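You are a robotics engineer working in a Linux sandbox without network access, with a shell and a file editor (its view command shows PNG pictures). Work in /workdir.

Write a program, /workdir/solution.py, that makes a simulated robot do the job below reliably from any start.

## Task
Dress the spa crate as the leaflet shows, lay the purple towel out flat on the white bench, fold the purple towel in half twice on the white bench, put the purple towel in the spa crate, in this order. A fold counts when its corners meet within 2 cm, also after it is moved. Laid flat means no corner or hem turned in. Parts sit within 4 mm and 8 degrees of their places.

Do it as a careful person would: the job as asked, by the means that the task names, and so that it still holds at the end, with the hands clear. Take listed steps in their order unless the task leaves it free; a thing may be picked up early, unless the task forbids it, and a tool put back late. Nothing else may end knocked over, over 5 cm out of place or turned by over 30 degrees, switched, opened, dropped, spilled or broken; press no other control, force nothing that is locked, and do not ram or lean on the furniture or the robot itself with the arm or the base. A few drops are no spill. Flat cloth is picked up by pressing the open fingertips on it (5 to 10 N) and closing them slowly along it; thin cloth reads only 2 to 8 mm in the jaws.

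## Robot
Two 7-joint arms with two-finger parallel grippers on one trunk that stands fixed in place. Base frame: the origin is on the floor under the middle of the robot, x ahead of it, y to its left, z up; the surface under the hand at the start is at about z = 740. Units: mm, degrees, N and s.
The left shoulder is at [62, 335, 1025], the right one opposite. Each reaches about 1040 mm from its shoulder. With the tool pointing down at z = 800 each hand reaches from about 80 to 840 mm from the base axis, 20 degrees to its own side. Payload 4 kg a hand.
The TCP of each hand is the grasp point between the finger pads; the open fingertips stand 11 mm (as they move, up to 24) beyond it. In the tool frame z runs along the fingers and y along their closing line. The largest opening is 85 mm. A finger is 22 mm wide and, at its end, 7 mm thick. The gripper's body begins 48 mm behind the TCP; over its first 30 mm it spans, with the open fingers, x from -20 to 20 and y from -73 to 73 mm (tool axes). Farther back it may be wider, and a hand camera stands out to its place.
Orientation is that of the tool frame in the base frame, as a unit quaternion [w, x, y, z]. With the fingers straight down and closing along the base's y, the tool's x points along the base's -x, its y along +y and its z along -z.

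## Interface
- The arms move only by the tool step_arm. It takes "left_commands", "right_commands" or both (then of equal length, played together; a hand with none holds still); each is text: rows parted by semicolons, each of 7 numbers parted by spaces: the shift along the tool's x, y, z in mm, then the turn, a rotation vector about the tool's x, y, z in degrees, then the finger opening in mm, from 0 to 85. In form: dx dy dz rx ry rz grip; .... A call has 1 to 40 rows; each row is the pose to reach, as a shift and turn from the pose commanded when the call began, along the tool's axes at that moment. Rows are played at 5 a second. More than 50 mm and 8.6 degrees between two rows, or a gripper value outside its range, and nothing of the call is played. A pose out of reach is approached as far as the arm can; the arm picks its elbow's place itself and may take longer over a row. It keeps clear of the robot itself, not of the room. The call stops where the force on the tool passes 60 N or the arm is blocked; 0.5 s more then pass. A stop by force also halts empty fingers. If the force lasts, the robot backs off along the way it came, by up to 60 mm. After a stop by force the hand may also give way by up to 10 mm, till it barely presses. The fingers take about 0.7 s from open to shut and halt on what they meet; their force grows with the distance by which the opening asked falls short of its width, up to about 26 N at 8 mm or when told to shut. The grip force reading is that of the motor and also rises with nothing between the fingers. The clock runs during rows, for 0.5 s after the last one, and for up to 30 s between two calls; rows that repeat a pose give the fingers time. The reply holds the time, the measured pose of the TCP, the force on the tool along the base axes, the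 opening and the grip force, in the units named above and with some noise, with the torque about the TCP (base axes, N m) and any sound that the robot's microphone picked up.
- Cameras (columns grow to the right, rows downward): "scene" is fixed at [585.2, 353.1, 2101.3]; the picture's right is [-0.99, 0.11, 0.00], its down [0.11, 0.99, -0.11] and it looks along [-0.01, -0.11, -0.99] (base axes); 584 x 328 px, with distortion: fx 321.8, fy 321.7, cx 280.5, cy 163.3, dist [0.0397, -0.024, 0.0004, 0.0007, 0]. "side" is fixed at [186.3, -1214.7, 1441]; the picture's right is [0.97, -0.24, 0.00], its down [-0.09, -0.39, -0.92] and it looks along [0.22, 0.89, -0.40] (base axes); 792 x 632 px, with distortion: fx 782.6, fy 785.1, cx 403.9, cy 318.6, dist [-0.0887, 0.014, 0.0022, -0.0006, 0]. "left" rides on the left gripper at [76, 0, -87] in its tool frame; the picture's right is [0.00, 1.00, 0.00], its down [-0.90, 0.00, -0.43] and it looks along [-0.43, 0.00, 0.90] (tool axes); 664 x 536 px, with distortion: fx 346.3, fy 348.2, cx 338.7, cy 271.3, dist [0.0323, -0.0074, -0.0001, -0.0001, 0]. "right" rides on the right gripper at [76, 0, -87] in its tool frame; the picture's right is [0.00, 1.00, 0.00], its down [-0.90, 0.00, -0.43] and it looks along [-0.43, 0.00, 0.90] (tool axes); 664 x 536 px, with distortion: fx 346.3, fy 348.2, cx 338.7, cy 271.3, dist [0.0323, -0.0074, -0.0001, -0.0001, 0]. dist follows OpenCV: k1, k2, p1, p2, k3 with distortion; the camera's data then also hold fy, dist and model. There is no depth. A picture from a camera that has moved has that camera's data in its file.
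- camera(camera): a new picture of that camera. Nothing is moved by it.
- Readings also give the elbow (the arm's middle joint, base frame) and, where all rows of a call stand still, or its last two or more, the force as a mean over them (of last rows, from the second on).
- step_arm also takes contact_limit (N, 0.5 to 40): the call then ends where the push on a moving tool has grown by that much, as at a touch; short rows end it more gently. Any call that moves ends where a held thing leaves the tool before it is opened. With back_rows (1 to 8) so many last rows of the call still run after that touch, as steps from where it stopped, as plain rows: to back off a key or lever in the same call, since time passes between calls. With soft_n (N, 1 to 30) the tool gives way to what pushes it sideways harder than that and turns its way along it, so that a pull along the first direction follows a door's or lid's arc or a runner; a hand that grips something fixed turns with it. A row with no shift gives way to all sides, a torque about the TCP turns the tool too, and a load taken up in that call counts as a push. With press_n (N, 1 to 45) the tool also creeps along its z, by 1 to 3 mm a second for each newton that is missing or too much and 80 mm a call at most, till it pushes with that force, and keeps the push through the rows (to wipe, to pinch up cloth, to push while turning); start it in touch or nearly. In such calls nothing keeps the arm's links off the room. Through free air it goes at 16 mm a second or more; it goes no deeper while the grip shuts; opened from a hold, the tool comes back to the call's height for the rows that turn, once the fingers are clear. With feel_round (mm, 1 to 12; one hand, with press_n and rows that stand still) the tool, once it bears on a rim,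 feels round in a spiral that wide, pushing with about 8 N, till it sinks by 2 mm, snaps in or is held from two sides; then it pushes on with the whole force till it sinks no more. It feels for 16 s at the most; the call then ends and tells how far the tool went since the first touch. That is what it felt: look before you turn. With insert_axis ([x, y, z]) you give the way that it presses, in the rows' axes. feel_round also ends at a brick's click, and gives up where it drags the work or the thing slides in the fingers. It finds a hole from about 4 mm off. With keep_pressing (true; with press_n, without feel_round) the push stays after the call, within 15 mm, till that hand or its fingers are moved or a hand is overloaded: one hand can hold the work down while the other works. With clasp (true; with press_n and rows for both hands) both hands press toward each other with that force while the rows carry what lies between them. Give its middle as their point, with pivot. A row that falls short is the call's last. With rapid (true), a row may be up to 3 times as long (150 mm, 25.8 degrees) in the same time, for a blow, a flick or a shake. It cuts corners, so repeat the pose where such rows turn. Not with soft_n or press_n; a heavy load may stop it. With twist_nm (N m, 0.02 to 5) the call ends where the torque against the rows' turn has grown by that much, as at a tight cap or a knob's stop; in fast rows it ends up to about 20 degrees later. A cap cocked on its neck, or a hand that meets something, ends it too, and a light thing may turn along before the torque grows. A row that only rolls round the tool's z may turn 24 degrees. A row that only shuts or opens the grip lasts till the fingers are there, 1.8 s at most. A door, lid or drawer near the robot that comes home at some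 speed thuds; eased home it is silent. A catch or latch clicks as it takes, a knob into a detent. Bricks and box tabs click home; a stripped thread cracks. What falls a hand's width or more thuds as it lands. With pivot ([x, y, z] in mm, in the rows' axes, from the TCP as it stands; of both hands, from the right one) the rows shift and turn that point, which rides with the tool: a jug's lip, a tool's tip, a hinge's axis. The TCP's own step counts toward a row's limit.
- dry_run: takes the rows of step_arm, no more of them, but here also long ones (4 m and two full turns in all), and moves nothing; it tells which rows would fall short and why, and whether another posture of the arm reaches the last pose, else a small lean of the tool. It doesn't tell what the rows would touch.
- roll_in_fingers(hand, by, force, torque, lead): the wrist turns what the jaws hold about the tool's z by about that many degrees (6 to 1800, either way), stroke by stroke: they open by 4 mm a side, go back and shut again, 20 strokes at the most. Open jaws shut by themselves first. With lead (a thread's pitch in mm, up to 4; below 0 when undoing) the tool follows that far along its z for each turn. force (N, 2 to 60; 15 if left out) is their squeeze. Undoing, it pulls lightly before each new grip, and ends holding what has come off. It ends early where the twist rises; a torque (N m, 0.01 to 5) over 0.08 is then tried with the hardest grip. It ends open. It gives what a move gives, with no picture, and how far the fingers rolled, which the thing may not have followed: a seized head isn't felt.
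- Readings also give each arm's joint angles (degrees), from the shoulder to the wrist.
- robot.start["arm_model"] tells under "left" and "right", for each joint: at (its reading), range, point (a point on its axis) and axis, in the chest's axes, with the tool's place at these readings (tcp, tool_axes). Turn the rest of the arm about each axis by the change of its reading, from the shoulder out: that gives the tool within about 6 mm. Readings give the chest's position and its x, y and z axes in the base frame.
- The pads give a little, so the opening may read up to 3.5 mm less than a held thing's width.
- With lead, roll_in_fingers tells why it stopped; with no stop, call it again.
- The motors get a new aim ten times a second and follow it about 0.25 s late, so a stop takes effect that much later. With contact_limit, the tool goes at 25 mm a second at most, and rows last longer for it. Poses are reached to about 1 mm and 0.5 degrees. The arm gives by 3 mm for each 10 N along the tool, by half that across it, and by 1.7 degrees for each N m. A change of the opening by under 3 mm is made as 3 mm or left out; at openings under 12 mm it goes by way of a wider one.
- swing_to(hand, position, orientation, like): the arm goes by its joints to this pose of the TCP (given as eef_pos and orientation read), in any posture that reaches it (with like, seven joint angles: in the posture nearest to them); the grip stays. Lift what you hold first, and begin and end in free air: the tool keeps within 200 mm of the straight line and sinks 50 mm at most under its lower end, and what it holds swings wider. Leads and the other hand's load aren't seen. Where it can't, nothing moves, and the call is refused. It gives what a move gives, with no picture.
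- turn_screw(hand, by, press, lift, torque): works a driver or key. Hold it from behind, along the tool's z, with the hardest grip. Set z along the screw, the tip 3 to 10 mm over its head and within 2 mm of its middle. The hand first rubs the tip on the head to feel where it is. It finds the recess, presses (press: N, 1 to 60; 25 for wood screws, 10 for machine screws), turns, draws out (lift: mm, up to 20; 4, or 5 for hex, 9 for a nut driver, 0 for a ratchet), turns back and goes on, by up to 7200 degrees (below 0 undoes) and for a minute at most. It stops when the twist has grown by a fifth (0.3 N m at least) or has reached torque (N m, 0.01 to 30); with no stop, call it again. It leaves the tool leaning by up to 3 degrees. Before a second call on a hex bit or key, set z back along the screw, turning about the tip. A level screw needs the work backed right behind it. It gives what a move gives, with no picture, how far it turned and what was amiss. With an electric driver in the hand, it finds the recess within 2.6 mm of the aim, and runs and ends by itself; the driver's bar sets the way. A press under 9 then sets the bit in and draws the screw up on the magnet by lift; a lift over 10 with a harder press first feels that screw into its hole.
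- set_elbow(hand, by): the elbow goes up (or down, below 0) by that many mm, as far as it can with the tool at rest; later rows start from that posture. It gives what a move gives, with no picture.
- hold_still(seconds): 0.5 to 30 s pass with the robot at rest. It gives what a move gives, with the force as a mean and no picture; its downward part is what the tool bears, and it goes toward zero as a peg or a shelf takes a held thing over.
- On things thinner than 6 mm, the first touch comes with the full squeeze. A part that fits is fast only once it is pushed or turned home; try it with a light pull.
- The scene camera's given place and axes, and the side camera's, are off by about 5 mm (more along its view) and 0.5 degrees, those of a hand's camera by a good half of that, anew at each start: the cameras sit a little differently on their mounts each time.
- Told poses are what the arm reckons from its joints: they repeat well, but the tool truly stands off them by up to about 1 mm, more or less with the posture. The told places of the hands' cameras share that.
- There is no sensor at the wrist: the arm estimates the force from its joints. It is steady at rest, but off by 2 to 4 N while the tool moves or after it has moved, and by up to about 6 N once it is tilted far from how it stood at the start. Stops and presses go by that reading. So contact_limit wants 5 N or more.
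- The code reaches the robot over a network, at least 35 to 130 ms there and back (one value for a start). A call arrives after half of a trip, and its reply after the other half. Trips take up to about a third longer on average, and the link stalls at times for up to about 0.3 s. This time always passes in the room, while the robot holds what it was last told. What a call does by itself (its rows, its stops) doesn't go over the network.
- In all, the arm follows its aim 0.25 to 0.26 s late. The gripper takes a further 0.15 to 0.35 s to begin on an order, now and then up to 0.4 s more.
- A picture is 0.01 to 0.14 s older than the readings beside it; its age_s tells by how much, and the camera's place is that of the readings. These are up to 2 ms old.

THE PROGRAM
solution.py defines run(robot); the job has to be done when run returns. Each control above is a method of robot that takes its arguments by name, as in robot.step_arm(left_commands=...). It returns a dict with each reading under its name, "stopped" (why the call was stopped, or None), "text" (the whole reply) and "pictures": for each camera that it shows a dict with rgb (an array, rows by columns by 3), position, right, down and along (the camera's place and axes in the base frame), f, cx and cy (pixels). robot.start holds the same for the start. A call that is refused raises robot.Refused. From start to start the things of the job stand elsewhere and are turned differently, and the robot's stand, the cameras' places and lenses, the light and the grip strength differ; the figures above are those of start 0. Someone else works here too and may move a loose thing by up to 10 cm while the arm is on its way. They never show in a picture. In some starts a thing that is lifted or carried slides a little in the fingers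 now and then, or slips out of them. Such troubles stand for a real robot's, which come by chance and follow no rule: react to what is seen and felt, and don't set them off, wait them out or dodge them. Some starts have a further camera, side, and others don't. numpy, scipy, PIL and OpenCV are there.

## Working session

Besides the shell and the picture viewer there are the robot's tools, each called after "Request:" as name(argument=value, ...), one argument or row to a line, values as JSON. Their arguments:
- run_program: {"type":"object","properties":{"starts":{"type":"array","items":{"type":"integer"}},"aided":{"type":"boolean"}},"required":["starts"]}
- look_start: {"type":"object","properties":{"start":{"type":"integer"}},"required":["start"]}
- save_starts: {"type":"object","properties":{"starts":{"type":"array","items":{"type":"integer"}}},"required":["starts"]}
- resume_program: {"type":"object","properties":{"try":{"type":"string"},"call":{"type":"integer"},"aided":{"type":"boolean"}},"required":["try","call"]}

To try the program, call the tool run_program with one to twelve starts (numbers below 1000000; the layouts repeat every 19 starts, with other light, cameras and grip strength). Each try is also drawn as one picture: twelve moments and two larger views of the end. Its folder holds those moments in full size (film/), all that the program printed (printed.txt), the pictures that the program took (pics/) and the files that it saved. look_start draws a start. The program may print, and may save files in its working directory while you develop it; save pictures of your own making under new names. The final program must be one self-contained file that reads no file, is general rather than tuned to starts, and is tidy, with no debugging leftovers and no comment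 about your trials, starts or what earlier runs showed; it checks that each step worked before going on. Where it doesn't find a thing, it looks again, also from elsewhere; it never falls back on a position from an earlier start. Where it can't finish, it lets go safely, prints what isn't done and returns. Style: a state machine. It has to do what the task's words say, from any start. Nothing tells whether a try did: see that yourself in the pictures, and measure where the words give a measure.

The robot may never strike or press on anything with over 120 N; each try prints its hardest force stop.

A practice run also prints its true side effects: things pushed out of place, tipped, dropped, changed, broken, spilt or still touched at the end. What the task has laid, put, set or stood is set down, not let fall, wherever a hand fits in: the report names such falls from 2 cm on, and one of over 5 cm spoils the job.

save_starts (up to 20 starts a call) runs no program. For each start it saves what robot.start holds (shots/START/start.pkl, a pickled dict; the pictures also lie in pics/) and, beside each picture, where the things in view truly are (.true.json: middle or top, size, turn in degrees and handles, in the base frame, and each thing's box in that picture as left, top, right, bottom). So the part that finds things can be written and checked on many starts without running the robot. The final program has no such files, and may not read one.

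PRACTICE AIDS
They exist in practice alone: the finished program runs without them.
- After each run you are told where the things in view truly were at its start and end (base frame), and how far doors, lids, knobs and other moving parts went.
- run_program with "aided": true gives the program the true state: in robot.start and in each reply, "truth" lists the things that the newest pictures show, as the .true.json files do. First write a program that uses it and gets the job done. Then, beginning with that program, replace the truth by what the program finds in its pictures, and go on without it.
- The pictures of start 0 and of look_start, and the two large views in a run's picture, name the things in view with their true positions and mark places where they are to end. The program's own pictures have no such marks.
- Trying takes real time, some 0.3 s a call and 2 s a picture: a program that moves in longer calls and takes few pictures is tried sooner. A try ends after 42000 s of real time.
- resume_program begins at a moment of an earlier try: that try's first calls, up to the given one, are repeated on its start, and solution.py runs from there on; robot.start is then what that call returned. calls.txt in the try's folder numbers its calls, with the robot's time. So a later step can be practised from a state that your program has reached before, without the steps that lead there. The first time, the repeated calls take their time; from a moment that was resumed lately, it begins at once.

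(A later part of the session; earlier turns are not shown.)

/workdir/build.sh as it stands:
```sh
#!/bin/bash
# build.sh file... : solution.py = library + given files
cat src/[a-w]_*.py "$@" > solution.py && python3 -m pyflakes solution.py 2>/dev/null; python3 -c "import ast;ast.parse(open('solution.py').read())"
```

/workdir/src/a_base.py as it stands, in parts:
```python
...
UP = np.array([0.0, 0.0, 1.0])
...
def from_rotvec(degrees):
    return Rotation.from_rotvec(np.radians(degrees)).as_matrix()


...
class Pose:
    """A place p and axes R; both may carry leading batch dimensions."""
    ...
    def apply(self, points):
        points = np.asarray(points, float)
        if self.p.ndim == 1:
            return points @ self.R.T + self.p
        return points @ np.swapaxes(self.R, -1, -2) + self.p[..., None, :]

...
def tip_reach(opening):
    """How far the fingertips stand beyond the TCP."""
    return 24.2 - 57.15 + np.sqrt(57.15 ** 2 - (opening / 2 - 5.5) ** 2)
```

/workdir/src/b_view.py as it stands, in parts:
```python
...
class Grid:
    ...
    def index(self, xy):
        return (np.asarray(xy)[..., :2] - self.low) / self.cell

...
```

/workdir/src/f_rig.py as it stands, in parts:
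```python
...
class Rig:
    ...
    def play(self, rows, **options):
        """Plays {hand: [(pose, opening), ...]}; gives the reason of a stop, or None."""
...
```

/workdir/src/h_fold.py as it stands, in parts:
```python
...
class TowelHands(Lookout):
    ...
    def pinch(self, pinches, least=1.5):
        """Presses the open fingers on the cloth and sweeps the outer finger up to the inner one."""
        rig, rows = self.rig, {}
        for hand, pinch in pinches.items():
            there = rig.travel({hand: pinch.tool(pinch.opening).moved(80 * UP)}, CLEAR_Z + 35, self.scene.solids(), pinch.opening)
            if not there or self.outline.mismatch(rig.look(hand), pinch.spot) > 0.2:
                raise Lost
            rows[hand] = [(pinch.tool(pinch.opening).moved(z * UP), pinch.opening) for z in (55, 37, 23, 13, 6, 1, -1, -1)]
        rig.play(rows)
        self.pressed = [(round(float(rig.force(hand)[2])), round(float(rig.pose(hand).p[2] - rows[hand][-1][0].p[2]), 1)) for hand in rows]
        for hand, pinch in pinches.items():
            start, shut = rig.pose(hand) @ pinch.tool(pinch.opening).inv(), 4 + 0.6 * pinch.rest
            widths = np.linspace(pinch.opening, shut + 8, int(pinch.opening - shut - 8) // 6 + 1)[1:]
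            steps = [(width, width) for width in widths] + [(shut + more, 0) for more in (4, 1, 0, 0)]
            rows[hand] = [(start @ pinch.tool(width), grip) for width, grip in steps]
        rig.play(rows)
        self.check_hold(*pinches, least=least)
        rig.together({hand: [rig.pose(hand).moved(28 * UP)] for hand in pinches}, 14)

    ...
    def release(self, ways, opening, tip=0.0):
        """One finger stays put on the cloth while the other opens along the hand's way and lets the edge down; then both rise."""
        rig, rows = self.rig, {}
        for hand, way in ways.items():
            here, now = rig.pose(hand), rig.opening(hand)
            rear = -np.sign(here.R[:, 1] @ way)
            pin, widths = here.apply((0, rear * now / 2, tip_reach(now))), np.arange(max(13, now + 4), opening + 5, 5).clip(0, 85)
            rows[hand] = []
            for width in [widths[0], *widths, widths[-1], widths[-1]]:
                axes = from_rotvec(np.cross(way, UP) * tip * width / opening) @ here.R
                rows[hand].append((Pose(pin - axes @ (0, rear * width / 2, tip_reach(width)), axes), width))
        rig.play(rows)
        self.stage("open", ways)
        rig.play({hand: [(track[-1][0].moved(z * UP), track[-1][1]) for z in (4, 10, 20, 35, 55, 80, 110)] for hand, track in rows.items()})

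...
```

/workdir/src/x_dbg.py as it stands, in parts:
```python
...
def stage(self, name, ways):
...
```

```bash
cd /workdir && cat src/e_towel.py && cat src/f_rig.py
```

```text
# ---------------------------------------------------------------- the towel as it shows

LONG, SHORT = 418.0, 273.0
DIAGONAL = np.hypot(LONG, SHORT)
CLOTH_Z = BENCH_Z + 3
BITE, INSET = 37.0, 24.0


@dataclass
class Tip:
    """A corner of an outline: its place, the ways in which the outline leaves it, and how much of its point is missing."""
    place: np.ndarray
    arms: np.ndarray
    blunt: float

    @property
    def angle(self):
        return angle_between(*self.arms)

    @property
    def inward(self):
        return unit(self.arms.sum(0))

    @property
    def flaw(self):
        """Below 1 for the clean right angle of a corner that lies flat."""
        return max(abs(self.angle - 90) / 20, self.blunt / 7)

    def arm(self, way):
        return self.arms[np.argmax(self.arms @ way)]


class Outline:
    """What all the views agree on of the towel's outline at a height."""

    def __init__(self, views, z=CLOTH_Z):
        self.views, self.area, self.tips, self.whole = views, 0.0, [], False
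        coarse = Grid((150, -450), (1000, 820), 5.0)
        mask, _ = self.draw(coarse, views, z)
        if mask.sum() < 20:
            return
        grid = Grid(coarse.xy[mask].min(0) - 20, coarse.xy[mask].max(0) + 20, 1.0)
        mask, seen = self.draw(grid, views, z)
        self.grid, self.depth = grid, ndimage.distance_transform_edt(mask) - ndimage.distance_transform_edt(~mask)
        rim = max(cv2.findContours(mask.astype(np.uint8), cv2.RETR_EXTERNAL, cv2.CHAIN_APPROX_NONE)[0], key=len)[:, 0, ::-1]
        length = np.cumsum(norm(rim - np.roll(rim, 1, 0)))
        marks = np.arange(0.0, length[-1])
        cut = np.interp(marks, length, ndimage.binary_dilation(~seen, iterations=4)[tuple(rim.T)]) > 0
        rim = grid.place(np.stack([np.interp(marks, length, column) for column in rim.T], -1))
        self.rim = np.column_stack([rim, np.full(len(rim), BENCH_Z)])
        self.area, self.middle, self.whole = float(mask.sum()), at(grid.xy[mask].mean(0), BENCH_Z), cut.mean() < 0.004
        self.seen_rim, self.unseen = self.rim[~cut], self.middle if self.whole else self.rim[cut].mean(0)
        ahead, behind = (np.roll(self.rim, k, 0) - self.rim for k in (-28, 28))
        angle = angle_between(ahead, behind)
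        angle[sample(mask, grid.index(self.rim + (ahead + behind) / 4)[:, ::-1]) < 0.5] = 180
        sharpest = (angle < 135) & (angle == ndimage.minimum_filter1d(angle, 45, mode="wrap"))
        sharpest &= ~ndimage.maximum_filter1d(cut, 50, mode="wrap")
        self.tips = [self.tip_at(k) for k in np.flatnonzero(sharpest & ~np.roll(sharpest, 1))]

    @staticmethod
    def draw(grid, views, z):
        shown = np.array([grid.draw(view, ~view.hidden, z) > 0.9 for view in views])
        purple = np.array([grid.draw(view, view.mask("purple"), z) > 0.5 for view in views])
        return largest(ndimage.binary_opening((purple | ~shown).all(0) & shown.any(0))), shown.any(0)

    def tip_at(self, index):
        middles, arms = [], []
        for side in (1, -1):
            points = self.rim[(index + side * np.arange(7, 40)) % len(self.rim)]
            way = np.linalg.svd(points - points.mean(0))[2][0]
            middles.append(points.mean(0))
            arms.append(way * np.sign(way @ (points[-1] - points[0])))
        along = np.linalg.lstsq(np.array([arms[0], -arms[1]]).T, middles[1] - middles[0], rcond=None)[0][0]
        point = middles[0] + along * arms[0]
        blunt = norm(self.rim - point).min()
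        return Tip(point if blunt < 4 else self.rim[index], np.array(arms), blunt)

    def mismatch(self, view, place):
        """The share of the surroundings of a place in which a later view shows otherwise."""
        grid = Grid(place[:2] - 45, place[:2] + 45, 2.0)
        depth = sample(self.depth, self.grid.index(grid.xy)[..., ::-1], -20)
        clear = (grid.draw(view, ~view.hidden, CLOTH_Z) > 0.9) & ((depth > 6) | (depth < -14))
        wrong = (grid.draw(view, view.mask("purple"), CLOTH_Z) > 0.5) != (depth > 0)
        return max(wrong[part].sum() / (part.sum() + 30) for part in (clear & (depth > 0), clear & (depth < 0)))

    def tip_near(self, place, within):
        tip = min(self.tips, key=lambda tip: norm((tip.place - place)[:2]), default=None)
        return tip if tip and norm((tip.place - place)[:2]) < within else None

    def square_corner(self, near, outs, within):
        """Where the two edges meet that face in the two ways `outs`, also if layers make the corner stepped; or None."""
        local = (self.seen_rim - near) @ np.transpose(outs) if self.area else np.zeros((0, 2))
        local = local[np.abs(local).max(1) < within + 40]
        if len(local) < 40:
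            return None
        back = local[local.sum(1).argmax()] - local
        edges = [local[(np.abs(back[:, 1 - k] - 22) < 14) & (back[:, k] < 7), k] for k in (0, 1)]
        if min(map(len, edges)) < 8:
            return None
        shift = np.array([np.percentile(edge, 65) for edge in edges])
        return at(near + shift @ outs, BENCH_Z) if norm(shift) < within else None

    @cached_property
    def box(self):
        """The smallest box round it: its frame, with y along the longer side and x away from the robot, and its size."""
        middle, size, angle = cv2.minAreaRect(self.rim[:, :2].astype(np.float32))
        return Pose(at(middle, BENCH_Z), turn(UP, wrap(angle + 90 * (size[0] > size[1]), 180))), np.sort(size)

    def corners(self):
        """The tips in the box's corners: near right, near left, far right, far left; None if one is missing."""
        frame, size = self.box
        tips = [self.tip_near(frame.apply(at(np.multiply(way, size) / 2, 0)), 60) for way in product((-1, 1), (-1, 1))]
        return tips if all(tips) else None

    def is_flat(self):
        """Whether the whole towel shows, with four clean corners."""
        tips = self.corners()
        if not tips or self.area < 0.975 * LONG * SHORT or max(tip.flaw for tip in tips) > 1:
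            return False
        sides = [(0, 1, LONG), (2, 3, LONG), (0, 2, SHORT), (1, 3, SHORT)]
        return all(norm(tips[i].place - tips[j].place) > 0.96 * length for i, j, length in sides)

    def is_folded(self, folds):
        """Whether it has the shape of the towel after so many folds."""
        size = self.box[1]
        return bool(self.corners()) and size[0] < 175 and (390 < size[1] < 450 if folds == 1 else 190 < size[1] < 260)

    def hem_hidden(self, start, end):
        """The share of the way between two tips along which no edge can be followed in the pictures."""
        way = unit(end - start)
        along, across = np.arange(25.0, norm(end - start) - 25, 2.5), np.arange(-44.0, 45)
        points = start + along[:, None, None] * way + across[:, None] * np.cross(UP, way) + 6 * UP
        strips = [sample(view.tones["light"], view.project(points)) for view in self.views]
        steps = np.max([np.abs(ndimage.gaussian_filter(strip, (1.5, 1), order=(0, 1))) for strip in strips], axis=0)
        missed = ends = np.where(np.abs(across) < 16, 0, np.inf)
        for row in steps:
            missed = ndimage.minimum_filter1d(missed, 3) + (row < 0.025)
        return (missed + ends).min() / len(steps)

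    def long_edge(self):
        """The two tips most likely to be the ends of a long hem that lies on top, and the doubt about them (below 2: little)."""
        best = (None, np.inf)
        for pair in combinations(self.tips, 2):
            way = pair[1].place - pair[0].place
            if not LONG - 70 < norm(way) < LONG + 30:
                continue
            ends = sorted(min(max(tip.flaw, angle_between(tip.arm(side * way), side * way) / 20), 2.2 + (tip.angle > 100))
                          for tip, side in zip(pair, (1, -1)))
            doubt = ends[0] + 0.4 * ends[1] + max(norm(way) - LONG - 6, (LONG - norm(way)) / 2.5, 0) / 12
            doubt += 6 * max(self.hem_hidden(pair[0].place, pair[1].place) - 0.05, 0)
            best = min(best, (pair, doubt), key=lambda option: option[1])
        return best


def hanging_tips(view, under):
    """The lines of sight to the points that hang down from a towel held over a place."""
    mask = largest(ndimage.binary_opening(view.mask("purple")))
    if mask.sum() < 300:
        return []
    rim = max(cv2.findContours(mask.astype(np.uint8), cv2.RETR_EXTERNAL, cv2.CHAIN_APPROX_NONE)[0], key=len)[:, 0]
    lines, facing = view.rays(rim), unit(at(under - view.pose.p, 0))
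    slope = ndimage.gaussian_filter1d(lines[:, 2] / np.maximum(lines @ facing, 0.05), 2, mode="wrap")
    tips = (slope == ndimage.minimum_filter1d(slope, 41, mode="wrap")) & (sample(ndimage.binary_dilation(view.hidden, iterations=2), rim) < 0.5)
    return lines[tips]


def lowest_point(views, under):
    """The lowest point of a hanging towel on which two views agree, or None."""
    eyes, points = [view.pose.p for view in views], []
    for lines in product(*[hanging_tips(view, under) for view in views]):
        across = [np.eye(3) - np.outer(line, line) for line in lines]
        point = np.linalg.lstsq(sum(across), sum(part @ eye for part, eye in zip(across, eyes)), rcond=None)[0]
        miss = 2 * norm(across[0] @ (point - eyes[0]))
        if miss < 15 and norm((point - under)[:2]) < 140 and under[2] - DIAGONAL - 25 < point[2] < under[2] - SHORT + 30:
            points.append((point[2] + 2 * miss, point))
    return min(points, key=lambda option: option[0], default=(0, None))[1]


# ---------------------------------------------------------------- handling cloth

def finger_pose(point, axes, opening=0.0):
    """The tool's pose with the middle of the fingertips over the point and their lowest edge at its height."""
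    drop = 11 * np.abs(axes[..., 2, 0]) + (opening / 2 + 5) * np.abs(axes[..., 2, 1])
    return Pose(point + drop[..., None] * UP - tip_reach(opening) * axes[..., 2], axes)


def cloth_axes(side, lean, swing):
    """As tool_axes; then the fingertips are swung along a level vector, by its length in degrees."""
    return from_rotvec(np.cross(swing, UP)) @ tool_axes(side, lean)


def comfort(arm, tools, opening, solids):
    """Zero for poses that the arm reaches with ease and with room to spare, else less."""
    room = clearance(tools, opening, solids)
    return 2 * np.minimum(arm.ease(tools) - 16, 0) + 1.5 * np.minimum(room - 14, 0) + 10 * np.minimum(room - 4, 0)


def carry_pose(arm, solids, point, side, swing=0 * UP, opening=0.0, like=None):
    """The pose that holds cloth at a point, leaning no more than reach and room ask for, and its merit."""
    lean, roll = np.array(list(product(np.arange(-30.0, 66, 5), np.arange(-30.0, 31, 5)))).T
    axes = cloth_axes(side, lean, swing + roll[:, None] * heading(side + 90))
    tools = finger_pose(point, axes)
    merit = comfort(arm, tools, opening, solids) - 0.12 * np.abs(lean) - 0.2 * np.abs(roll)
    if like:
        merit -= 0.1 * angle_between(axes[..., 2], like.R[:, 2])
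    return tools[merit.argmax()], merit.max()


@dataclass
class Pinch:
    """One finger presses on the spot; the other comes in along the bench and turns the cloth's edge up against it.

    On a stack of layers the hand rolls as it shuts, up to `roll`, so that the pressing finger stays at the height `rest`."""
    spot: np.ndarray
    outward: np.ndarray
    opening: float
    side: float
    rest: float
    roll: float
    lean: float = 0.0
    merit: float = 0.0

    def tool(self, opening):
        roll = min(np.arcsin(min(self.rest / (opening + 5), 1)), np.radians(self.roll))
        axes = cloth_axes(self.side, self.lean, -np.degrees(roll) * self.outward)
        return finger_pose(self.spot + self.outward * np.cos(roll) * opening / 2, axes, opening)


PINCH_LEANS = np.arange(-25.0, 51, 5)


def plan_pinch(arm, solids, spot, outward, opening, rest=0.0, turns=(0,), later=()):
    """The best pinch, given the places (point, outward way) to which it will be carried."""
    options = []
    for twist, flank in product(turns, (90, -90)):
        way = turn(UP, twist) @ outward
        side = bearing(way) + flank
        carried = sum(carry_pose(arm, solids, point, bearing(onward) + flank)[1] for point, onward in later)
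        for roll in (28, 22, 16) if rest else (0,):
            pinch = Pinch(spot, way, opening, side, rest, roll, PINCH_LEANS)
            wide = pinch.tool(opening)
            stages = (wide, opening), (wide.moved(75 * UP), opening), (pinch.tool(14), 14)
            merit = np.min([comfort(arm, tools, width, solids) for tools, width in stages], axis=0)
            wrist = arm.solve(wide)[0][:, 6]
            merit += 0.5 * carried - 0.25 * np.abs(PINCH_LEANS) - 0.3 * abs(twist) - 0.02 * np.abs(wrist) - 0.3 * (28 - roll) * bool(rest)
            for _, onward in later:
                merit -= np.maximum(np.abs(wrist - arm.sign[6] * wrap(bearing(onward) - bearing(way))) - 155, 0)
            options.append(replace(pinch, lean=PINCH_LEANS[merit.argmax()], merit=merit.max()))
    return max(options, key=lambda pinch: pinch.merit)


def plan_peek(arm, solids, eye, target):
    """A pose of the tool that has its camera at the eye, facing the target as well as reach and room allow."""
    side, lean = np.array(list(product(np.arange(-180.0, 180, 15), np.arange(-30.0, 41, 5)))).T
    axes = tool_axes(side, lean)
    tools = Pose(eye - axes @ CAMERA_PLACE, axes)
    merit = comfort(arm, tools, 85, solids) - 0.5 * angle_between(axes @ GAZE, target - eye) - 0.1 * np.abs(lean)
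    return tools[merit.argmax()]


def lay_path(depth):
    """How far behind their last place and how high the hands pass as they trail a hanging cloth out on the bench."""
    return np.array([(depth + 95, depth + 25), (depth + 25, depth - 15), (depth - 35, depth - 50), (45, 32), (0, 4)])


def plan_lay(arms, scene, corners):
    """Where to lay a cloth down, so that it lies free and the hands get at its corners.

    Gives a frame with its y along the held line, toward the left hand, and its x into the cloth.
    The corners are given in that frame: near right, far right, far left, near left."""
    depth, along = np.vstack([np.linspace(a, b, 5)[:-1] for a, b in zip(corners, np.roll(corners, -1, 0))]).T
    path, things = lay_path(depth.max()), scene.things()
    shape = np.vstack([np.stack([back + np.maximum(depth - height, 0), along, np.maximum(height - depth, 0)], -1)
                       for back, height in path[[1, 2, 4]]])
    x, y, yaw = np.array(list(product(np.arange(235.0, 520, 14), np.arange(430.0, 660, 7), np.arange(-63.0, 31, 7)))).T
    frames = Pose(np.stack([x, y, np.full(len(x), BENCH_Z)], -1), turn(UP, yaw))
    lying = frames.apply(shape[shape[:, 2] < 10])
    margin = np.minimum(lying[..., 0] - 220, 780 - lying[..., 1]).min(1)
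    frames, margin = frames[margin > 0], margin[margin > 0]
    hands = frames.apply([(path[0, 0], side * along.max(), path[0, 1] + up) for side in (-1, 1) for up in (0, 100)])
    room = np.min([np.minimum(solid.distance(frames.apply(shape)).min(1) - 12, solid.distance(hands).min(1) - 60)
                   for solid in things], axis=0)
    reach = norm((hands[:, 0] - arms["right"].shoulder)[:, :2])
    merit = sum(np.minimum(3 * gap, 0.3 * np.minimum(gap, 40) + 25) for gap in (room, margin))
    close = norm((frames.apply([(-30, along.max() - 25, 0)])[:, 0] - arms["left"].shoulder)[:, :2])
    merit -= 0.15 * np.maximum(reach - 900, 0) + 0.25 * np.abs(frames.yaw) + 0.3 * np.maximum(390 - close, 0)
    best = np.argsort(-merit)[:300]
    frames, merit = frames[best], merit[best]
    for hand, corner, flanks in (("right", corners[0], [90]), ("right", corners[1], [90]), ("left", corners[3], [90, -90])):
        spots = frames.apply([at(corner + 30 * unit(corners.mean(0) - corner), 0)])
        tools = [finger_pose(spots, tool_axes(frames.yaw[:, None] + flank, PINCH_LEANS), 38) for flank in flanks]
        merit += np.max([comfort(arms[hand], tool, 38, [*SURROUNDINGS, *things]) - 0.25 * np.abs(PINCH_LEANS) for tool in tools], axis=(0, 2))
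    return frames[merit.argmax()]


# ---------------------------------------------------------------- moving

PARKS = {"left": Pose((430, 540, 1100), tool_axes(10, 12)), "right": Pose((440, -370, 1100), tool_axes(15, 12))}


class Rig:
    """The robot's controls in terms of poses in the base frame."""

    def __init__(self, robot):
        self.robot = robot
        self.reading = dict(robot.start)
        chest = np.array(robot.start["chest position"], float)
        self.arms = {hand: Arm(robot.start["arm_model"][hand], chest) for hand in HANDS}
        self.grip = {hand: min(85.0, self.opening(hand)) for hand in HANDS}
        self.mount = {hand: Pose() for hand in HANDS}
        self.fell_short = False

    def pose(self, hand):
        w, x, y, z = self.reading[hand + "_orientation"]
        return Pose(self.reading[hand + "_eef_pos"], Rotation.from_quat([x, y, z, w]).as_matrix())

    def opening(self, hand):
        return self.reading[hand + "_opening"]

    def force(self, hand):
        return np.array(self.reading[hand + "_force"], float)

    def joints(self, hand):
        return np.array(self.reading[hand + "_joint angles"], float)

    def swivel(self, hand):
        angles = np.arange(-120.0, 121.0, 3.0)
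        elbows = [self.arms[hand].solve(self.pose(hand), angle)[2] for angle in angles]
        return angles[np.argmin(norm(np.array(elbows) - self.reading[hand + "_elbow"]))]

    def look(self, camera):
        picture = self.robot.camera(camera=camera)["pictures"][camera]
        if camera not in HANDS:
            return View(picture)
        return View(picture, self.mount[camera], self.pose(camera), self.opening(camera))

    def note(self, reply):
        self.reading.update(reply)
        return reply["stopped"]

    def play(self, rows, **options):
        """Plays {hand: [(pose, opening), ...]}; gives the reason of a stop, or None."""
        count = max(len(track) for track in rows.values())
        origin = {hand: self.pose(hand) for hand in rows}
        for first in range(0, count, 40):
            commands = {}
            for hand, track in rows.items():
                track = (track + track[-1:] * count)[first:min(count, first + 40)]
                back = origin[hand].inv()
                steps = [(back @ pose, grip) for pose, grip in track]
                commands[hand + "_commands"] = "; ".join(
                    " ".join("%.2f" % v for v in (*step.p, *rotvec(step.R), grip)) for step, grip in steps)
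                origin[hand], self.grip[hand] = track[-1]
            stopped = self.note(self.robot.step_arm(**commands, **options))
            self.fell_short = "out of reach" in self.reading["text"]
            if stopped or self.fell_short:
                return stopped or "out of reach"
        return None

    def track(self, hand, poses, grip=None, step=45.0, swing=8.0, start=None):
        """Rows that lead through the poses, each of at most `step` mm and `swing` degrees."""
        grip = self.grip[hand] if grip is None else grip
        rows, last = [], start or self.pose(hand)
        for pose in poses:
            count = int(np.ceil(max(norm(pose.p - last.p) / step, norm(rotvec(last.R.T @ pose.R)) / swing, 1e-6)))
            rows += [(between(last, pose, k / count), grip) for k in range(1, count + 1)]
            last = pose
        return rows

    def move(self, hand, *poses, grip=None, step=45.0, swing=8.0, rest=0, **options):
        rows = self.track(hand, poses, grip, step, swing)
        return self.play({hand: rows + rows[-1:] * rest}, **options)

    def together(self, paths, step=25.0, **options):
        """Leads the hands through {hand: [pose, ...]}, so that they reach their poses at the same times."""
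        rows, last = {hand: [] for hand in paths}, {hand: self.pose(hand) for hand in paths}
        for leg in zip(*paths.values()):
            count = max(len(self.track(hand, [pose], step=step, start=last[hand])) for hand, pose in zip(paths, leg))
            for hand, pose in zip(paths, leg):
                rows[hand] += [(between(last[hand], pose, k / count), self.grip[hand]) for k in range(1, count + 1)]
                last[hand] = pose
        return self.play(rows, **options)

    def shift(self, hand, by, **options):
        return self.move(hand, self.pose(hand).moved(by), **options)

    def set_grip(self, hand, grip, rows=1, **options):
        """Takes the fingers to an opening, evenly over so many rows."""
        here = self.pose(hand)
        widths = np.linspace(min(85.0, self.opening(hand)), grip, rows + 1)[1:]
        return self.play({hand: [(here, max(0.0, width)) for width in widths]}, **options)

    def sweep(self, hand, start, goal, solids):
        """Poses from start to goal, by the roll and the detour that keep the joints free and the hand clear."""
        arm, axis = self.arms[hand], np.cross(start.R[:, 2], goal.R[:, 2])
        lean = unit(axis) * angle_between(start.R[:, 2], goal.R[:, 2])
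        roll = rotvec((from_rotvec(lean) @ start.R).T @ goal.R)[2]
        middle = (start.p + goal.p) / 2
        outward = unit(at(middle - arm.shoulder, 0))
        inward = (at(arm.shoulder + 520 * outward, middle[2]) - middle) * 0.7
        upright = np.cross(unit(start.R[:, 2] + goal.R[:, 2]), unit(0.4 * outward - UP)) * 57
        options = []
        for whole, bulge, swing in product((roll, roll - 360 * np.sign(roll)), (0 * UP, inward), (0 * UP, upright)):
            count = int(np.ceil(max((norm(goal.p - start.p) + 2 * norm(bulge)) / 45,
                                    (np.hypot(norm(lean), whole) + 2 * norm(swing)) / 8, 1e-6)))
            share = np.linspace(0, 1, count + 1)[:, None]
            arc = np.sin(np.pi * share)
            path = Pose(start.p + share * (goal.p - start.p) + arc * bulge,
                        from_rotvec(arc * swing) @ from_rotvec(share * lean) @ start.R @ from_rotvec(share * whole * UP))
            last = np.unwrap(arm.solve(path)[0][:, 6], period=360)
            last += 360 * np.round((self.joints(hand)[6] - last[0]) / 360)
            ease = np.minimum(arm.ease(path), 160 - np.abs(last))[count // 6:]
            room = clearance(path, self.grip[hand], solids)
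            options.append((min(ease.min(), 14) + 3 * min(room.min(), 15) - 0.15 * count, path))
        path = max(options, key=lambda option: option[0])[1]
        return [path[k] for k in range(1, len(path.p))]

    def route(self, hand, goal, height, solids, grip=None, step=45.0):
        """Rows up to a height, across and down to the goal."""
        here = self.pose(hand)
        start, end = here.at_height(max(here.p[2], height)), goal.at_height(max(goal.p[2], height))
        poses = [start] * int(start.p[2] > here.p[2] + 1) + self.sweep(hand, start, end, solids)
        return self.track(hand, poses + [goal] * int(end.p[2] > goal.p[2] + 1), grip, step + 0.1, 8.1)

    def swing(self, hand, goal):
        """Goes by the joints into the usual posture, elbow up; tells whether it did."""
        x, y, z, w = Rotation.from_matrix(goal.R).as_quat().tolist()
        try:
            return not self.note(self.robot.swing_to(hand=hand, position=goal.p.tolist(), orientation=[w, x, y, z],
                                                     like=self.arms[hand].solve(goal)[0].tolist()))
        except self.robot.Refused:
            return False

    def travel(self, goals, height, solids, grip=None, step=45.0):
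        """Takes each hand to its goal over everything lower than the height; tells whether they got there."""
        for hand in goals:
            if abs(self.swivel(hand)) > 20 and self.pose(hand).p[2] > BENCH_Z + 90:
                self.note(self.robot.set_elbow(hand=hand, by=200))
        stopped = self.play({hand: self.route(hand, goal, height, solids, grip, step) for hand, goal in goals.items()})
        if self.fell_short:
            for hand, goal in goals.items():
                if not self.is_at(hand, goal):
                    self.move(hand, self.pose(hand).at_height(max(self.pose(hand).p[2], 1020)))
                    self.swing(hand, PARKS[hand])
                    stopped = self.play({hand: self.route(hand, goal, height, solids, grip, step)})
        return (not stopped or self.fell_short) and all(self.is_at(hand, goal) for hand, goal in goals.items())

    def is_at(self, hand, goal):
        miss = goal.inv() @ self.pose(hand)
        return norm(miss.p) < 6 and norm(rotvec(miss.R)) < 3
```

```bash
cd /workdir && cat src/g_dress.py && cat src/a_base.py
```

```text
# ---------------------------------------------------------------- the job: looking round

class GiveUp(Exception):
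    """A step has failed too often."""


class Lookout:
    """Keeps the scene up to date with the hands' cameras."""

    def __init__(self, robot):
        self.rig, self.scene, self.tries = Rig(robot), Scene(), Counter()

    def count(self, what, limit):
        self.tries[what] += 1
        if self.tries[what] > limit:
            raise GiveUp("%s failed %d times" % (what, limit))

    def park(self, *hands):
        goals = {hand: PARKS[hand] for hand in hands if not self.rig.is_at(hand, PARKS[hand])}
        if goals:
            self.rig.travel(goals, 1000, self.scene.solids())

    def go(self, hand, goal, height=CLEAR_Z + 35, **options):
        """Takes one hand to a pose, with the other out of its way."""
        self.park(*set(HANDS) - {hand})
        return self.rig.travel({hand: goal}, height, self.scene.solids(), **options)

    def view(self, hand, target, distance, slant, unlike=(), rolled=False, grip=85):
        goal = plan_view(self.rig.arms[hand], self.scene, target, distance, slant, self.rig.pose(hand),
                         [] if rolled else [view.pose.p for view in unlike], [view.tool for view in unlike] * rolled)
        self.go(hand, goal, grip=grip)
        return self.rig.look(hand)

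    def barred(self, view):
        """The pixels where no part is to be sought: off the bench, on the leaflet's drawings, on the crate's label."""
        barred = view.hidden | ~view.cover(box_corners((198, -400, BENCH_Z), (978, 780, BENCH_Z + 70)))
        barred |= view.cover(self.scene.leaflet.apply(on_leaflet([(-215, 15), (215, 15), (215, 300), (-215, 300)])))
        return barred

    def covers(self, view, held=()):
        """The pixels where the crate may be hidden."""
        solids = [solid for part in PARTS if self.scene.place_of(part) for solid in part_solids(part, self.scene.place_of(part))]
        towel = ndimage.binary_dilation(ndimage.binary_opening(view.mask("purple"), iterations=2), iterations=6)
        return np.any([view.hidden, towel] + [view.cover(solid.corners(), 2) for solid in [*solids, *held]], axis=0)

    def find_crate(self, views):
        crate, score = locate(views, CRATE_MARKS, np.arange(0.0, 360, 4))
        if score > 1.4:
            self.scene.crate = crate
        return score > 1.4

    def follow_crate(self, view, held=()):
        """Fits the crate to a view, where it stood or else wherever it now shows; tells whether it fits."""
        known = self.scene.crate
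        for anew in (False, True):
            if not anew or self.find_crate([view, self.rig.look("scene")]):
                crate, _, agreed, shown = fit_crate([view], self.scene.crate, covers=[self.covers(view, held)])
                if agreed > max(45, 0.7 * shown):
                    self.scene.crate = crate
                    return True
        self.scene.crate = known
        return False

    def crate_has_moved(self, view, held=()):
        crate, _, agreed, shown = fit_crate([view], self.scene.crate, covers=[self.covers(view, held)])
        return shown > 70 and (agreed < 0.4 * shown or agreed > 0.75 * shown and norm(crate.p - self.scene.crate.p) > 7)

    def watch_crate(self, hand, held=lambda: (), grip=85):
        """Looks at the whole crate until its edges fit; gives that view."""
        views = []
        for _ in range(5):
            views.append(self.view(hand, self.scene.crate.p, 370, 10, views[-2:], rolled=True, grip=grip))
            if self.follow_crate(views[-1], held()):
                return views[-1]
        raise GiveUp("the crate's edges don't show")

    def calibrate(self, hand):
        """Finds how the hand's camera sits on its mount, from three views of the crate with the wrist rolled."""
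        views = []
        for _ in range(8):
            views = views[-2:] + [self.view(hand, self.scene.crate.p, 400, 16, views[-2:], rolled=True)]
            self.find_crate(views[-1:])
            crate, mount, agreed, shown = fit_crate(views, self.scene.crate, calibrate=True)
            if len(views) == 3 and agreed > max(200, 0.75 * shown):
                self.scene.crate, self.rig.mount[hand] = crate, mount
                for view in views:
                    view.pose = view.told @ mount
                return views
        raise GiveUp("the crate's edges don't show")

    def find_parts(self, views):
        """Notes the loose parts that the views show, and gives those that two of them agree on."""
        barred, sure = [self.barred(view) for view in views], []
        for part in (part for part in PARTS if part not in self.scene.seated):
            patches = [patch for patch in map(Patch.find, views, [part] * len(views), barred) if patch]
            patches.sort(key=lambda patch: -patch.area * (1.2 - patch.cut.mean()))
            patches = [patch for patch in patches if norm(patch.place - patches[0].place) < 90][:3]
            if len(patches) > 1 or patches and part not in self.scene.loose:
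                pose, fits = pose_part(part, patches)
                if len(patches) > 1 and fits:
                    sure.append(part)
                if part in sure or part not in self.scene.loose:
                    self.scene.loose[part] = pose
        return sure

    def find_fixtures(self, views):
        """Notes the leaflet, the board and the towel's heap, to keep clear of them."""
        scene, grid = self.scene, Grid((200, -400), (980, 780), 5.0)
        scene.leaflet = locate(views, LEAFLET_MARKS, np.arange(-135.0, -44, 3))[0]
        scene.board = locate(views, BOARD_MARKS, np.arange(-180.0, 0, 3))[0]
        heap = np.sum([grid.draw(view, view.mask("purple"), BENCH_Z + 20) for view in views], 0) > 0.6
        if heap.any():
            middle, size, angle = cv2.minAreaRect(grid.xy[largest(heap)].astype(np.float32))
            scene.towel = Solid(Pose(at(middle, BENCH_Z), turn(UP, angle)), (size[0] / 2, size[1] / 2, 25))


# ---------------------------------------------------------------- the job: dressing the crate

class Dresser(Lookout):
    """The states that dress the crate. Each state gives the next."""

    def survey(self):
        rig = self.rig
        rig.play({hand: rig.track(hand, [rig.pose(hand).at_height(max(rig.pose(hand).p[2], 1100))], 85) for hand in HANDS})
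        self.park(*HANDS)
        for hand in HANDS:
            rig.swing(hand, PARKS[hand])
        views = [rig.look(camera) for camera in ("scene", *HANDS)]
        self.find_fixtures(views)
        while not self.find_crate(views):
            self.count("finding the crate", 3)
            views.append(self.view("right", at((550, 100), BENCH_Z), 550, 20, views[3:]))
        views += self.calibrate("left")
        near = self.calibrate("right")
        for _ in range(2):
            near.append(self.view("right", at((560, -150), BENCH_Z), 520, 36, near[3:]))
        self.find_fixtures(views[:1] + views[-3:] + near)
        self.find_parts(near)
        return self.choose_part

    def choose_part(self):
        self.part = next((part for part in PARTS if part not in self.scene.seated), None)
        return self.inspect if self.part else self.turn_to_towel

    def search(self):
        """Looks the bench over, piece by piece, for a part that is not where it was."""
        self.count("finding the " + self.part.name, 6)
        last = self.scene.loose.pop(self.part, self.rig.pose("right")).p
        places = lattice((400, 720), (-200, 120, 440), BENCH_Z)
        for place in [at(np.clip(last[:2], (350, -280), (800, 600)), BENCH_Z), *places[np.argsort(norm(places - last))]]:
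            hand, views = "left" if place[1] > 250 else "right", []
            for _ in range(2):
                views.append(self.view(hand, place, 480, 34, views))
            self.find_parts(views)
            if self.part in self.scene.loose:
                return self.inspect
        raise GiveUp("the %s is nowhere to be seen" % self.part.name)

    def inspect(self):
        """Looks at the part from two sides, or more."""
        if self.part not in self.scene.loose:
            return self.search
        views = []
        for _ in range(4):
            place = self.scene.loose[self.part].p
            views.append(self.view("left" if place[1] > 250 else "right", place, 310, 38, views[-3:]))
            if len(views) > 1 and self.part in self.find_parts(views[-3:]):
                return self.plan
        return self.search

    def plan(self):
        """Chooses a grasp that leads to the seat, or else to a better place; failing both, moves a neighbour away."""
        scene, part = self.scene, self.part
        self.count("placing the " + part.name, 10)
        given = (self.rig.arms, scene, part, scene.loose[part])
        wanted = part is next(other for other in PARTS if other not in scene.seated)
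        if part is BOW:
            wanted &= min(solid.distance(scene.loose[part].p) for solid in scene.things(part)) > 40
        self.transfer = plan_seating(*given) if wanted else None
        if not self.transfer or self.transfer.merit < 150:
            staging = plan_staging(*given)
            if not self.transfer or staging and staging.merit > self.transfer.merit + 15 * self.tries["placing the " + part.name]:
                self.transfer = staging
        if self.transfer:
            return self.take
        others = [other for other in scene.loose if other is not part and norm(scene.loose[other].p - scene.loose[part].p) < 130]
        self.part = min(others, key=lambda other: norm(scene.loose[other].p - scene.loose[part].p)
                        + 50 * self.tries["placing the " + other.name], default=part)
        return self.inspect

    def take(self):
        rig, part, transfer, hand = self.rig, self.part, self.transfer, self.transfer.hand
        pose = self.scene.loose[part]
        if not self.go(hand, (pose @ transfer.grasp).at_height(CLEAR_Z + 35), grip=85):
            return self.inspect
        seen = follow_part(part, rig.look(hand), pose, (3, 3, 0.7, 1, 1, 2))
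        if not seen or norm(seen.p - pose.p) > 6:
            return self.inspect
        self.taken_from = tool = pose @ transfer.grasp
        top = max(solid.corners()[:, 2].max() for solid in part_solids(part, pose))
        rig.move(hand, tool.at_height(min(top + 32, CLEAR_Z + 35)), grip=transfer.take_opening, step=30, rest=1)
        if rig.move(hand, tool, step=5, contact_limit=8) and rig.pose(hand).p[2] > tool.p[2] + 5:
            rig.move(hand, rig.pose(hand).at_height(CLEAR_Z + 35), step=25)
            return self.inspect
        self.in_hand = rig.pose(hand).inv() @ pose
        self.in_hand = self.in_hand.moved(-self.in_hand.p * [0, 1, 0])
        rig.set_grip(hand, 56 if part is BOW else transfer.width - 12, rows=4)
        if part is BOW:
            rig.set_grip(hand, 0)
        self.carry_z = CLEAR_Z + norm(self.in_hand.apply(box_corners(-part.half, part.half))).max()
        self.dropped = False
        if self.holds():
            rig.move(hand, rig.pose(hand).moved(20 * UP), rig.pose(hand).at_height(self.carry_z), step=20)
        if not self.holds():
            return self.recover
        del self.scene.loose[part]
        return self.bring_to_seat if transfer.to_seat else self.set_down

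    def holds(self):
        width = self.transfer.width
        least = 30 if self.part is BOW else width - 6
        self.dropped |= "left the tool" in self.rig.reading["text"] or not least < self.rig.opening(self.transfer.hand) < width + 5
        return not self.dropped

    def let_go(self, opening):
        rig, hand = self.rig, self.transfer.hand
        rig.set_grip(hand, opening, rows=3)
        rig.move(hand, rig.pose(hand), rig.pose(hand).moved(25 * UP), step=10)
        rig.move(hand, rig.pose(hand).at_height(max(rig.pose(hand).p[2], CLEAR_Z + 40)), step=30)

    def recover(self):
        """The part is not in the fingers: it is sought under the hand first."""
        tool = self.rig.pose(self.transfer.hand)
        self.let_go(min(85, self.rig.opening(self.transfer.hand) + 16))
        self.scene.loose[self.part] = Pose(at(tool.p, BENCH_Z + 25))
        return self.search

    def lower(self, tool):
        """Sets the part down at a tool pose and lets go."""
        rig, hand = self.rig, self.transfer.hand
        self.go(hand, tool.at_height(self.carry_z), self.carry_z, step=35)
        if self.holds():
            rig.move(hand, tool.moved(30 * UP), step=25, rest=1)
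        if self.holds():
            rig.move(hand, tool, step=4, contact_limit=6)
        if not self.holds():
            return self.recover
        self.scene.loose[self.part] = rig.pose(hand) @ self.in_hand
        self.let_go(self.transfer.leave_opening)
        return self.choose_part

    def set_down(self):
        return self.lower(self.transfer.goal @ self.in_hand.inv())

    def put_back(self):
        hand = self.transfer.hand
        self.rig.move(hand, self.rig.pose(hand).at_height(self.carry_z), step=20)
        return self.lower(self.taken_from)

    def seat_tool(self):
        return self.scene.crate @ self.transfer.goal @ self.in_hand.inv()

    def held_solids(self):
        return part_solids(self.part, self.rig.pose(self.transfer.hand) @ self.in_hand)

    def see_bow_in_hand(self, view):
        """The soft bow creeps along the fingers as they squeeze it: notes where it now sits."""
        squeeze = min(1.0, (view.opening + 0.5) / 79)
        seen = follow_part(BOW, view, view.tool @ self.in_hand, (0.05, 0.5, 2, 0.05, 0.05, 0.5), view.tool.R, squeeze)
        if seen:
            self.in_hand = Pose((view.tool.inv() @ seen).p * [1, 0, 1], self.in_hand.R)

    def bring_to_seat(self):
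        """Looks at the crate with the part in hand, and goes over the seat."""
        rig, hand = self.rig, self.transfer.hand
        for _ in range(2):
            self.watch_crate(hand, self.held_solids, None)
            there = self.holds() and self.go(hand, self.seat_tool().at_height(self.carry_z), self.carry_z, step=35)
            if not self.holds():
                return self.recover
            if there and not self.crate_has_moved(rig.look(hand), self.held_solids()):
                break
        return self.seat if there else self.put_back

    def seat(self):
        """Lowers the part into its pocket, or the bow's clip onto the wall, trying to either side if it is held up."""
        rig, hand, bow = self.rig, self.transfer.hand, self.part is BOW
        mouth = 13 if bow else INSERT_TOP - POCKET_FLOOR
        if bow:
            offsets = np.outer((0, 1, -1, 2, -2, 3, -3), 1.5 * self.scene.crate.R[:, 1])
        else:
            ways = heading(bearing(rig.pose(hand).R[:, 1]) + np.array([0, 90, 270, 0, 180, 90, 270]))
            offsets = np.array([0, 2.3, 2.3, 2.5, 2.5, 4.6, 4.6])[:, None] * ways
        rig.move(hand, self.seat_tool().at_height(self.carry_z), step=10)
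        if rig.move(hand, self.seat_tool().moved((mouth + 10) * UP), step=5, contact_limit=10):
            return self.put_back if self.holds() else self.recover
        if bow:
            self.see_bow_in_hand(rig.look(hand))
        for offset in offsets:
            tool = self.seat_tool().moved(offset)
            rig.move(hand, tool.moved((mouth + 6) * UP), step=5, rest=1)
            rig.move(hand, tool.moved(-4 * UP), step=2.5, contact_limit=14 if bow else 7)
            if not self.holds():
                return self.recover
            if rig.pose(hand).p[2] < tool.p[2] + 4:
                self.scene.seated[self.part] = self.transfer.goal
                self.let_go(self.transfer.leave_opening)
                return self.check_part
            rig.move(hand, rig.pose(hand).at_height(tool.p[2] + mouth + 6), step=5)
        return self.put_back

    def sits(self, part, views):
        """Whether the views show the part in its place."""
        pose = self.scene.place_of(part)
        patches = [patch for patch in (Patch.near(view, part, pose) for view in views) if patch]
        if part is BOW and patches:
            seen, cost = fit_patches(part, patches, pose, (3, 2, 3, 4, 4, 3))
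            return cost < 45 and norm(seen.p - pose.p) < 4 and norm(rotvec(pose.R.T @ seen.R)) < 8
        return bool(patches) and all(patch.lies_on(part, pose) for patch in patches)

    def confirm(self, part, hand, views):
        """Adds views until they show the part in its place; if three more don't, it counts as loose again."""
        for more in range(4):
            if more:
                views.append(self.view(hand, self.scene.place_of(part).p, 280, 35, views[-2:]))
            if len(views) > 1 and self.sits(part, views[-2:]):
                return True
        self.scene.loose[part] = self.scene.crate @ self.scene.seated.pop(part)
        return False

    def check_part(self):
        self.confirm(self.part, self.transfer.hand, [self.watch_crate(self.transfer.hand)])
        return self.choose_part
from collections import Counter
from dataclasses import dataclass, replace
from functools import cached_property
from itertools import combinations, product

import cv2
import numpy as np
from scipy import ndimage
from scipy.spatial.transform import Rotation

HANDS = ("left", "right")
UP = np.array([0.0, 0.0, 1.0])
BENCH_Z = 740.0


# ---------------------------------------------------------------- geometry

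def unit(v):
    v = np.asarray(v, float)
    return v / np.maximum(np.linalg.norm(v, axis=-1, keepdims=True), 1e-9)


def norm(v):
    return np.linalg.norm(v, axis=-1)


def turn(axis, degrees):
    return from_rotvec(unit(axis) * np.asarray(degrees, float)[..., None])


def rotvec(matrix):
    return np.degrees(Rotation.from_matrix(matrix).as_rotvec())


def from_rotvec(degrees):
    return Rotation.from_rotvec(np.radians(degrees)).as_matrix()


def angle_between(a, b):
    return np.degrees(np.arccos(np.clip((unit(a) * unit(b)).sum(-1), -1, 1)))


def heading(degrees):
    a = np.radians(degrees)
    return np.stack([np.cos(a), np.sin(a), np.zeros_like(a)], -1)


def bearing(v):
    v = np.asarray(v, float)
    return np.degrees(np.arctan2(v[..., 1], v[..., 0]))


def wrap(degrees, period=360.0):
    return (degrees + period / 2) % period - period / 2


def at(xy, z):
    return np.array([xy[0], xy[1], z], float)


class Pose:
    """A place p and axes R; both may carry leading batch dimensions."""

    def __init__(self, p=(0, 0, 0), R=np.eye(3)):
        p, R = np.asarray(p, float), np.asarray(R, float)
        batch = np.broadcast_shapes(p.shape[:-1], R.shape[:-2])
        self.p, self.R = np.broadcast_to(p, batch + (3,)), np.broadcast_to(R, batch + (3, 3))

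    def __matmul__(self, other):
        return Pose(self.p + (self.R @ other.p[..., None])[..., 0], self.R @ other.R)

    def __getitem__(self, index):
        return Pose(self.p[index], self.R[index])

    def inv(self):
        back = np.swapaxes(self.R, -1, -2)
        return Pose(-(back @ self.p[..., None])[..., 0], back)

    def apply(self, points):
        points = np.asarray(points, float)
        if self.p.ndim == 1:
            return points @ self.R.T + self.p
        return points @ np.swapaxes(self.R, -1, -2) + self.p[..., None, :]

    def moved(self, shift):
        return Pose(self.p + shift, self.R)

    def backed(self, mm):
        return Pose(self.p - mm * self.R[..., 2], self.R)

    def at_height(self, z):
        return Pose(at(self.p, z), self.R)

    def nudged(self, change, axes=np.eye(3)):
        """Shifted and turned about its own place by six numbers (mm, degrees) along the given axes."""
        return Pose(self.p + change[..., :3] @ axes.T, from_rotvec(change[..., 3:6] @ axes.T) @ self.R)

    @property
    def yaw(self):
        return bearing(self.R[..., 0])

    @staticmethod
    def stack(poses):
        return Pose([x.p for x in poses], [x.R for x in poses])


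def tool_axes(side, lean=0.0):
    """Fingers down, the camera on the side `side` (degrees), the fingertips swung that way by `lean`."""
    side, lean = np.broadcast_arrays(np.asarray(side, float), np.radians(lean))
    out, c, s = heading(side), np.cos(lean)[..., None], np.sin(lean)[..., None]
    x, z = c * out + s * UP, s * out - c * UP
    return np.stack([x, np.cross(z, x), z], -1)


def box_corners(low, high):
    return np.array(list(product(*zip(low, high))), float)


def between(a, b, share):
    return Pose(a.p + (b.p - a.p) * share, a.R @ from_rotvec(rotvec(a.R.T @ b.R) * share))


# ---------------------------------------------------------------- the arms

class Arm:
    """Shoulder, elbow and wrist of one arm, for telling which poses it reaches with ease."""

    def __init__(self, model, chest):
        point, axis = np.array(model["point"]), np.array(model["axis"])
        self.shoulder = at(point[0], point[1][2]) + chest
        self.upper = norm(point[3] - point[1])
        self.lower = norm(point[5] - point[3])
        self.hand = norm(np.array(model["tcp"]) - point[5])
        self.low, self.high = np.array(model["range"]).T
        links = [UP, point[3] - point[1], point[5] - point[3], np.array(model["tcp"]) - point[5]]
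        self.sign = np.ones(7)
        self.sign[::2] = [np.sign(a @ link) for a, link in zip(axis[::2], links)]

    def solve(self, pose, swivel=0.0):
        """Joint readings, the spare reach in mm, the elbow and the wrist."""
        wrist = pose.p - self.hand * pose.R[..., 2]
        span = wrist - self.shoulder
        length = norm(span)
        spare = self.upper + self.lower - length
        length = np.clip(length, 150.0, self.upper + self.lower - 0.5)[..., None]
        along = unit(span)
        side = unit(np.cross(UP, along))
        rise = np.cross(along, side)
        s = np.radians(swivel)
        foot = (self.upper ** 2 - self.lower ** 2 + length ** 2) / (2 * length)
        bulge = np.cos(s) * rise + np.sin(s) * side
        upper = foot * along + np.sqrt(self.upper ** 2 - foot ** 2) * bulge
        hinge = np.cross(bulge, along)
        u, f, z = unit(upper), unit(length * along - upper), pose.R[..., 2]

        def angle(a, b, about):
            return np.degrees(np.arctan2((np.cross(a, b) * about).sum(-1), (a * b).sum(-1)))

        lift = unit(np.cross(UP, u) + 1e-3 * side)
        lift = lift * np.sign((lift * side).sum(-1, keepdims=True) + 1e-9)
        bend = unit(np.cross(f, z) + 1e-6 * hinge)
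        q = np.stack([bearing(np.cross(lift, UP)), angle(UP, u, lift), angle(lift, hinge, u), angle(u, f, hinge),
                      angle(hinge, bend, f), angle(f, z, bend), angle(bend, -pose.R[..., 1], z)], -1)
        return q * self.sign, spare, self.shoulder + upper, wrist

    def ease(self, pose):
        """How far (in degrees) the pose keeps the joints from their ends and the upper arm from leaning back."""
        q, spare, _, _ = self.solve(pose)
        room = np.minimum(q - self.low, self.high - q) - [0, 0, 0, 3, 15, 3, 15]
        return np.min([room.min(-1), np.abs(q[..., 5]) - 12, (spare - 12) / 2, q[..., 1] + 12], axis=0)


def tip_reach(opening):
    """How far the fingertips stand beyond the TCP."""
    return 24.2 - 57.15 + np.sqrt(57.15 ** 2 - (opening / 2 - 5.5) ** 2)
```

```bash
cd /workdir && python3 - <<'E'
import re
p='src/h_fold.py'; s=open(p).read()
old=s[s.index("            rear = -np.sign(here.R[:, 1] @ way)"):s.index("        rig.play(rows)\n        self.stage(")]
new='''            rear, wide = -np.sign(here.R[:, 1] @ way), max(opening, now + 20)
            pin, widths = here.apply((0, rear * now / 2, tip_reach(now))), np.arange(max(13, now + 4), wide + 5, 5).clip(0, 85)
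            rows[hand] = []
            for width in [widths[0], *widths, widths[-1], widths[-1]]:
                axes = from_rotvec(np.cross(way, UP) * tip * (width - now) / (wide - now)) @ here.R
                rows[hand].append((Pose(pin - axes @ (0, rear * width / 2, tip_reach(width)), axes), width))
'''
s=s.replace(old,new); open(p,'w').write(s)
E
./build.sh src/x_dbg.py exp.py && python3 -c "import solution" && rm -f log.txt
```

```text
(no output)
```

```bash
cd /workdir && ls runs | tail -3 && grep -n "wide" solution.py | head
```

```text
023_start8
023_start9
024_start1
1167:            wide = pinch.tool(opening)
1168:            stages = (wide, opening), (wide.moved(75 * UP), opening), (pinch.tool(14), 14)
1170:            wrist = arm.solve(wide)[0][:, 6]
1798:            rear, wide = -np.sign(here.R[:, 1] @ way), max(opening, now + 20)
1799:            pin, widths = here.apply((0, rear * now / 2, tip_reach(now))), np.arange(max(13, now + 4), wide + 5, 5).clip(0, 85)
1802:                axes = from_rotvec(np.cross(way, UP) * tip * (width - now) / (wide - now)) @ here.R
```

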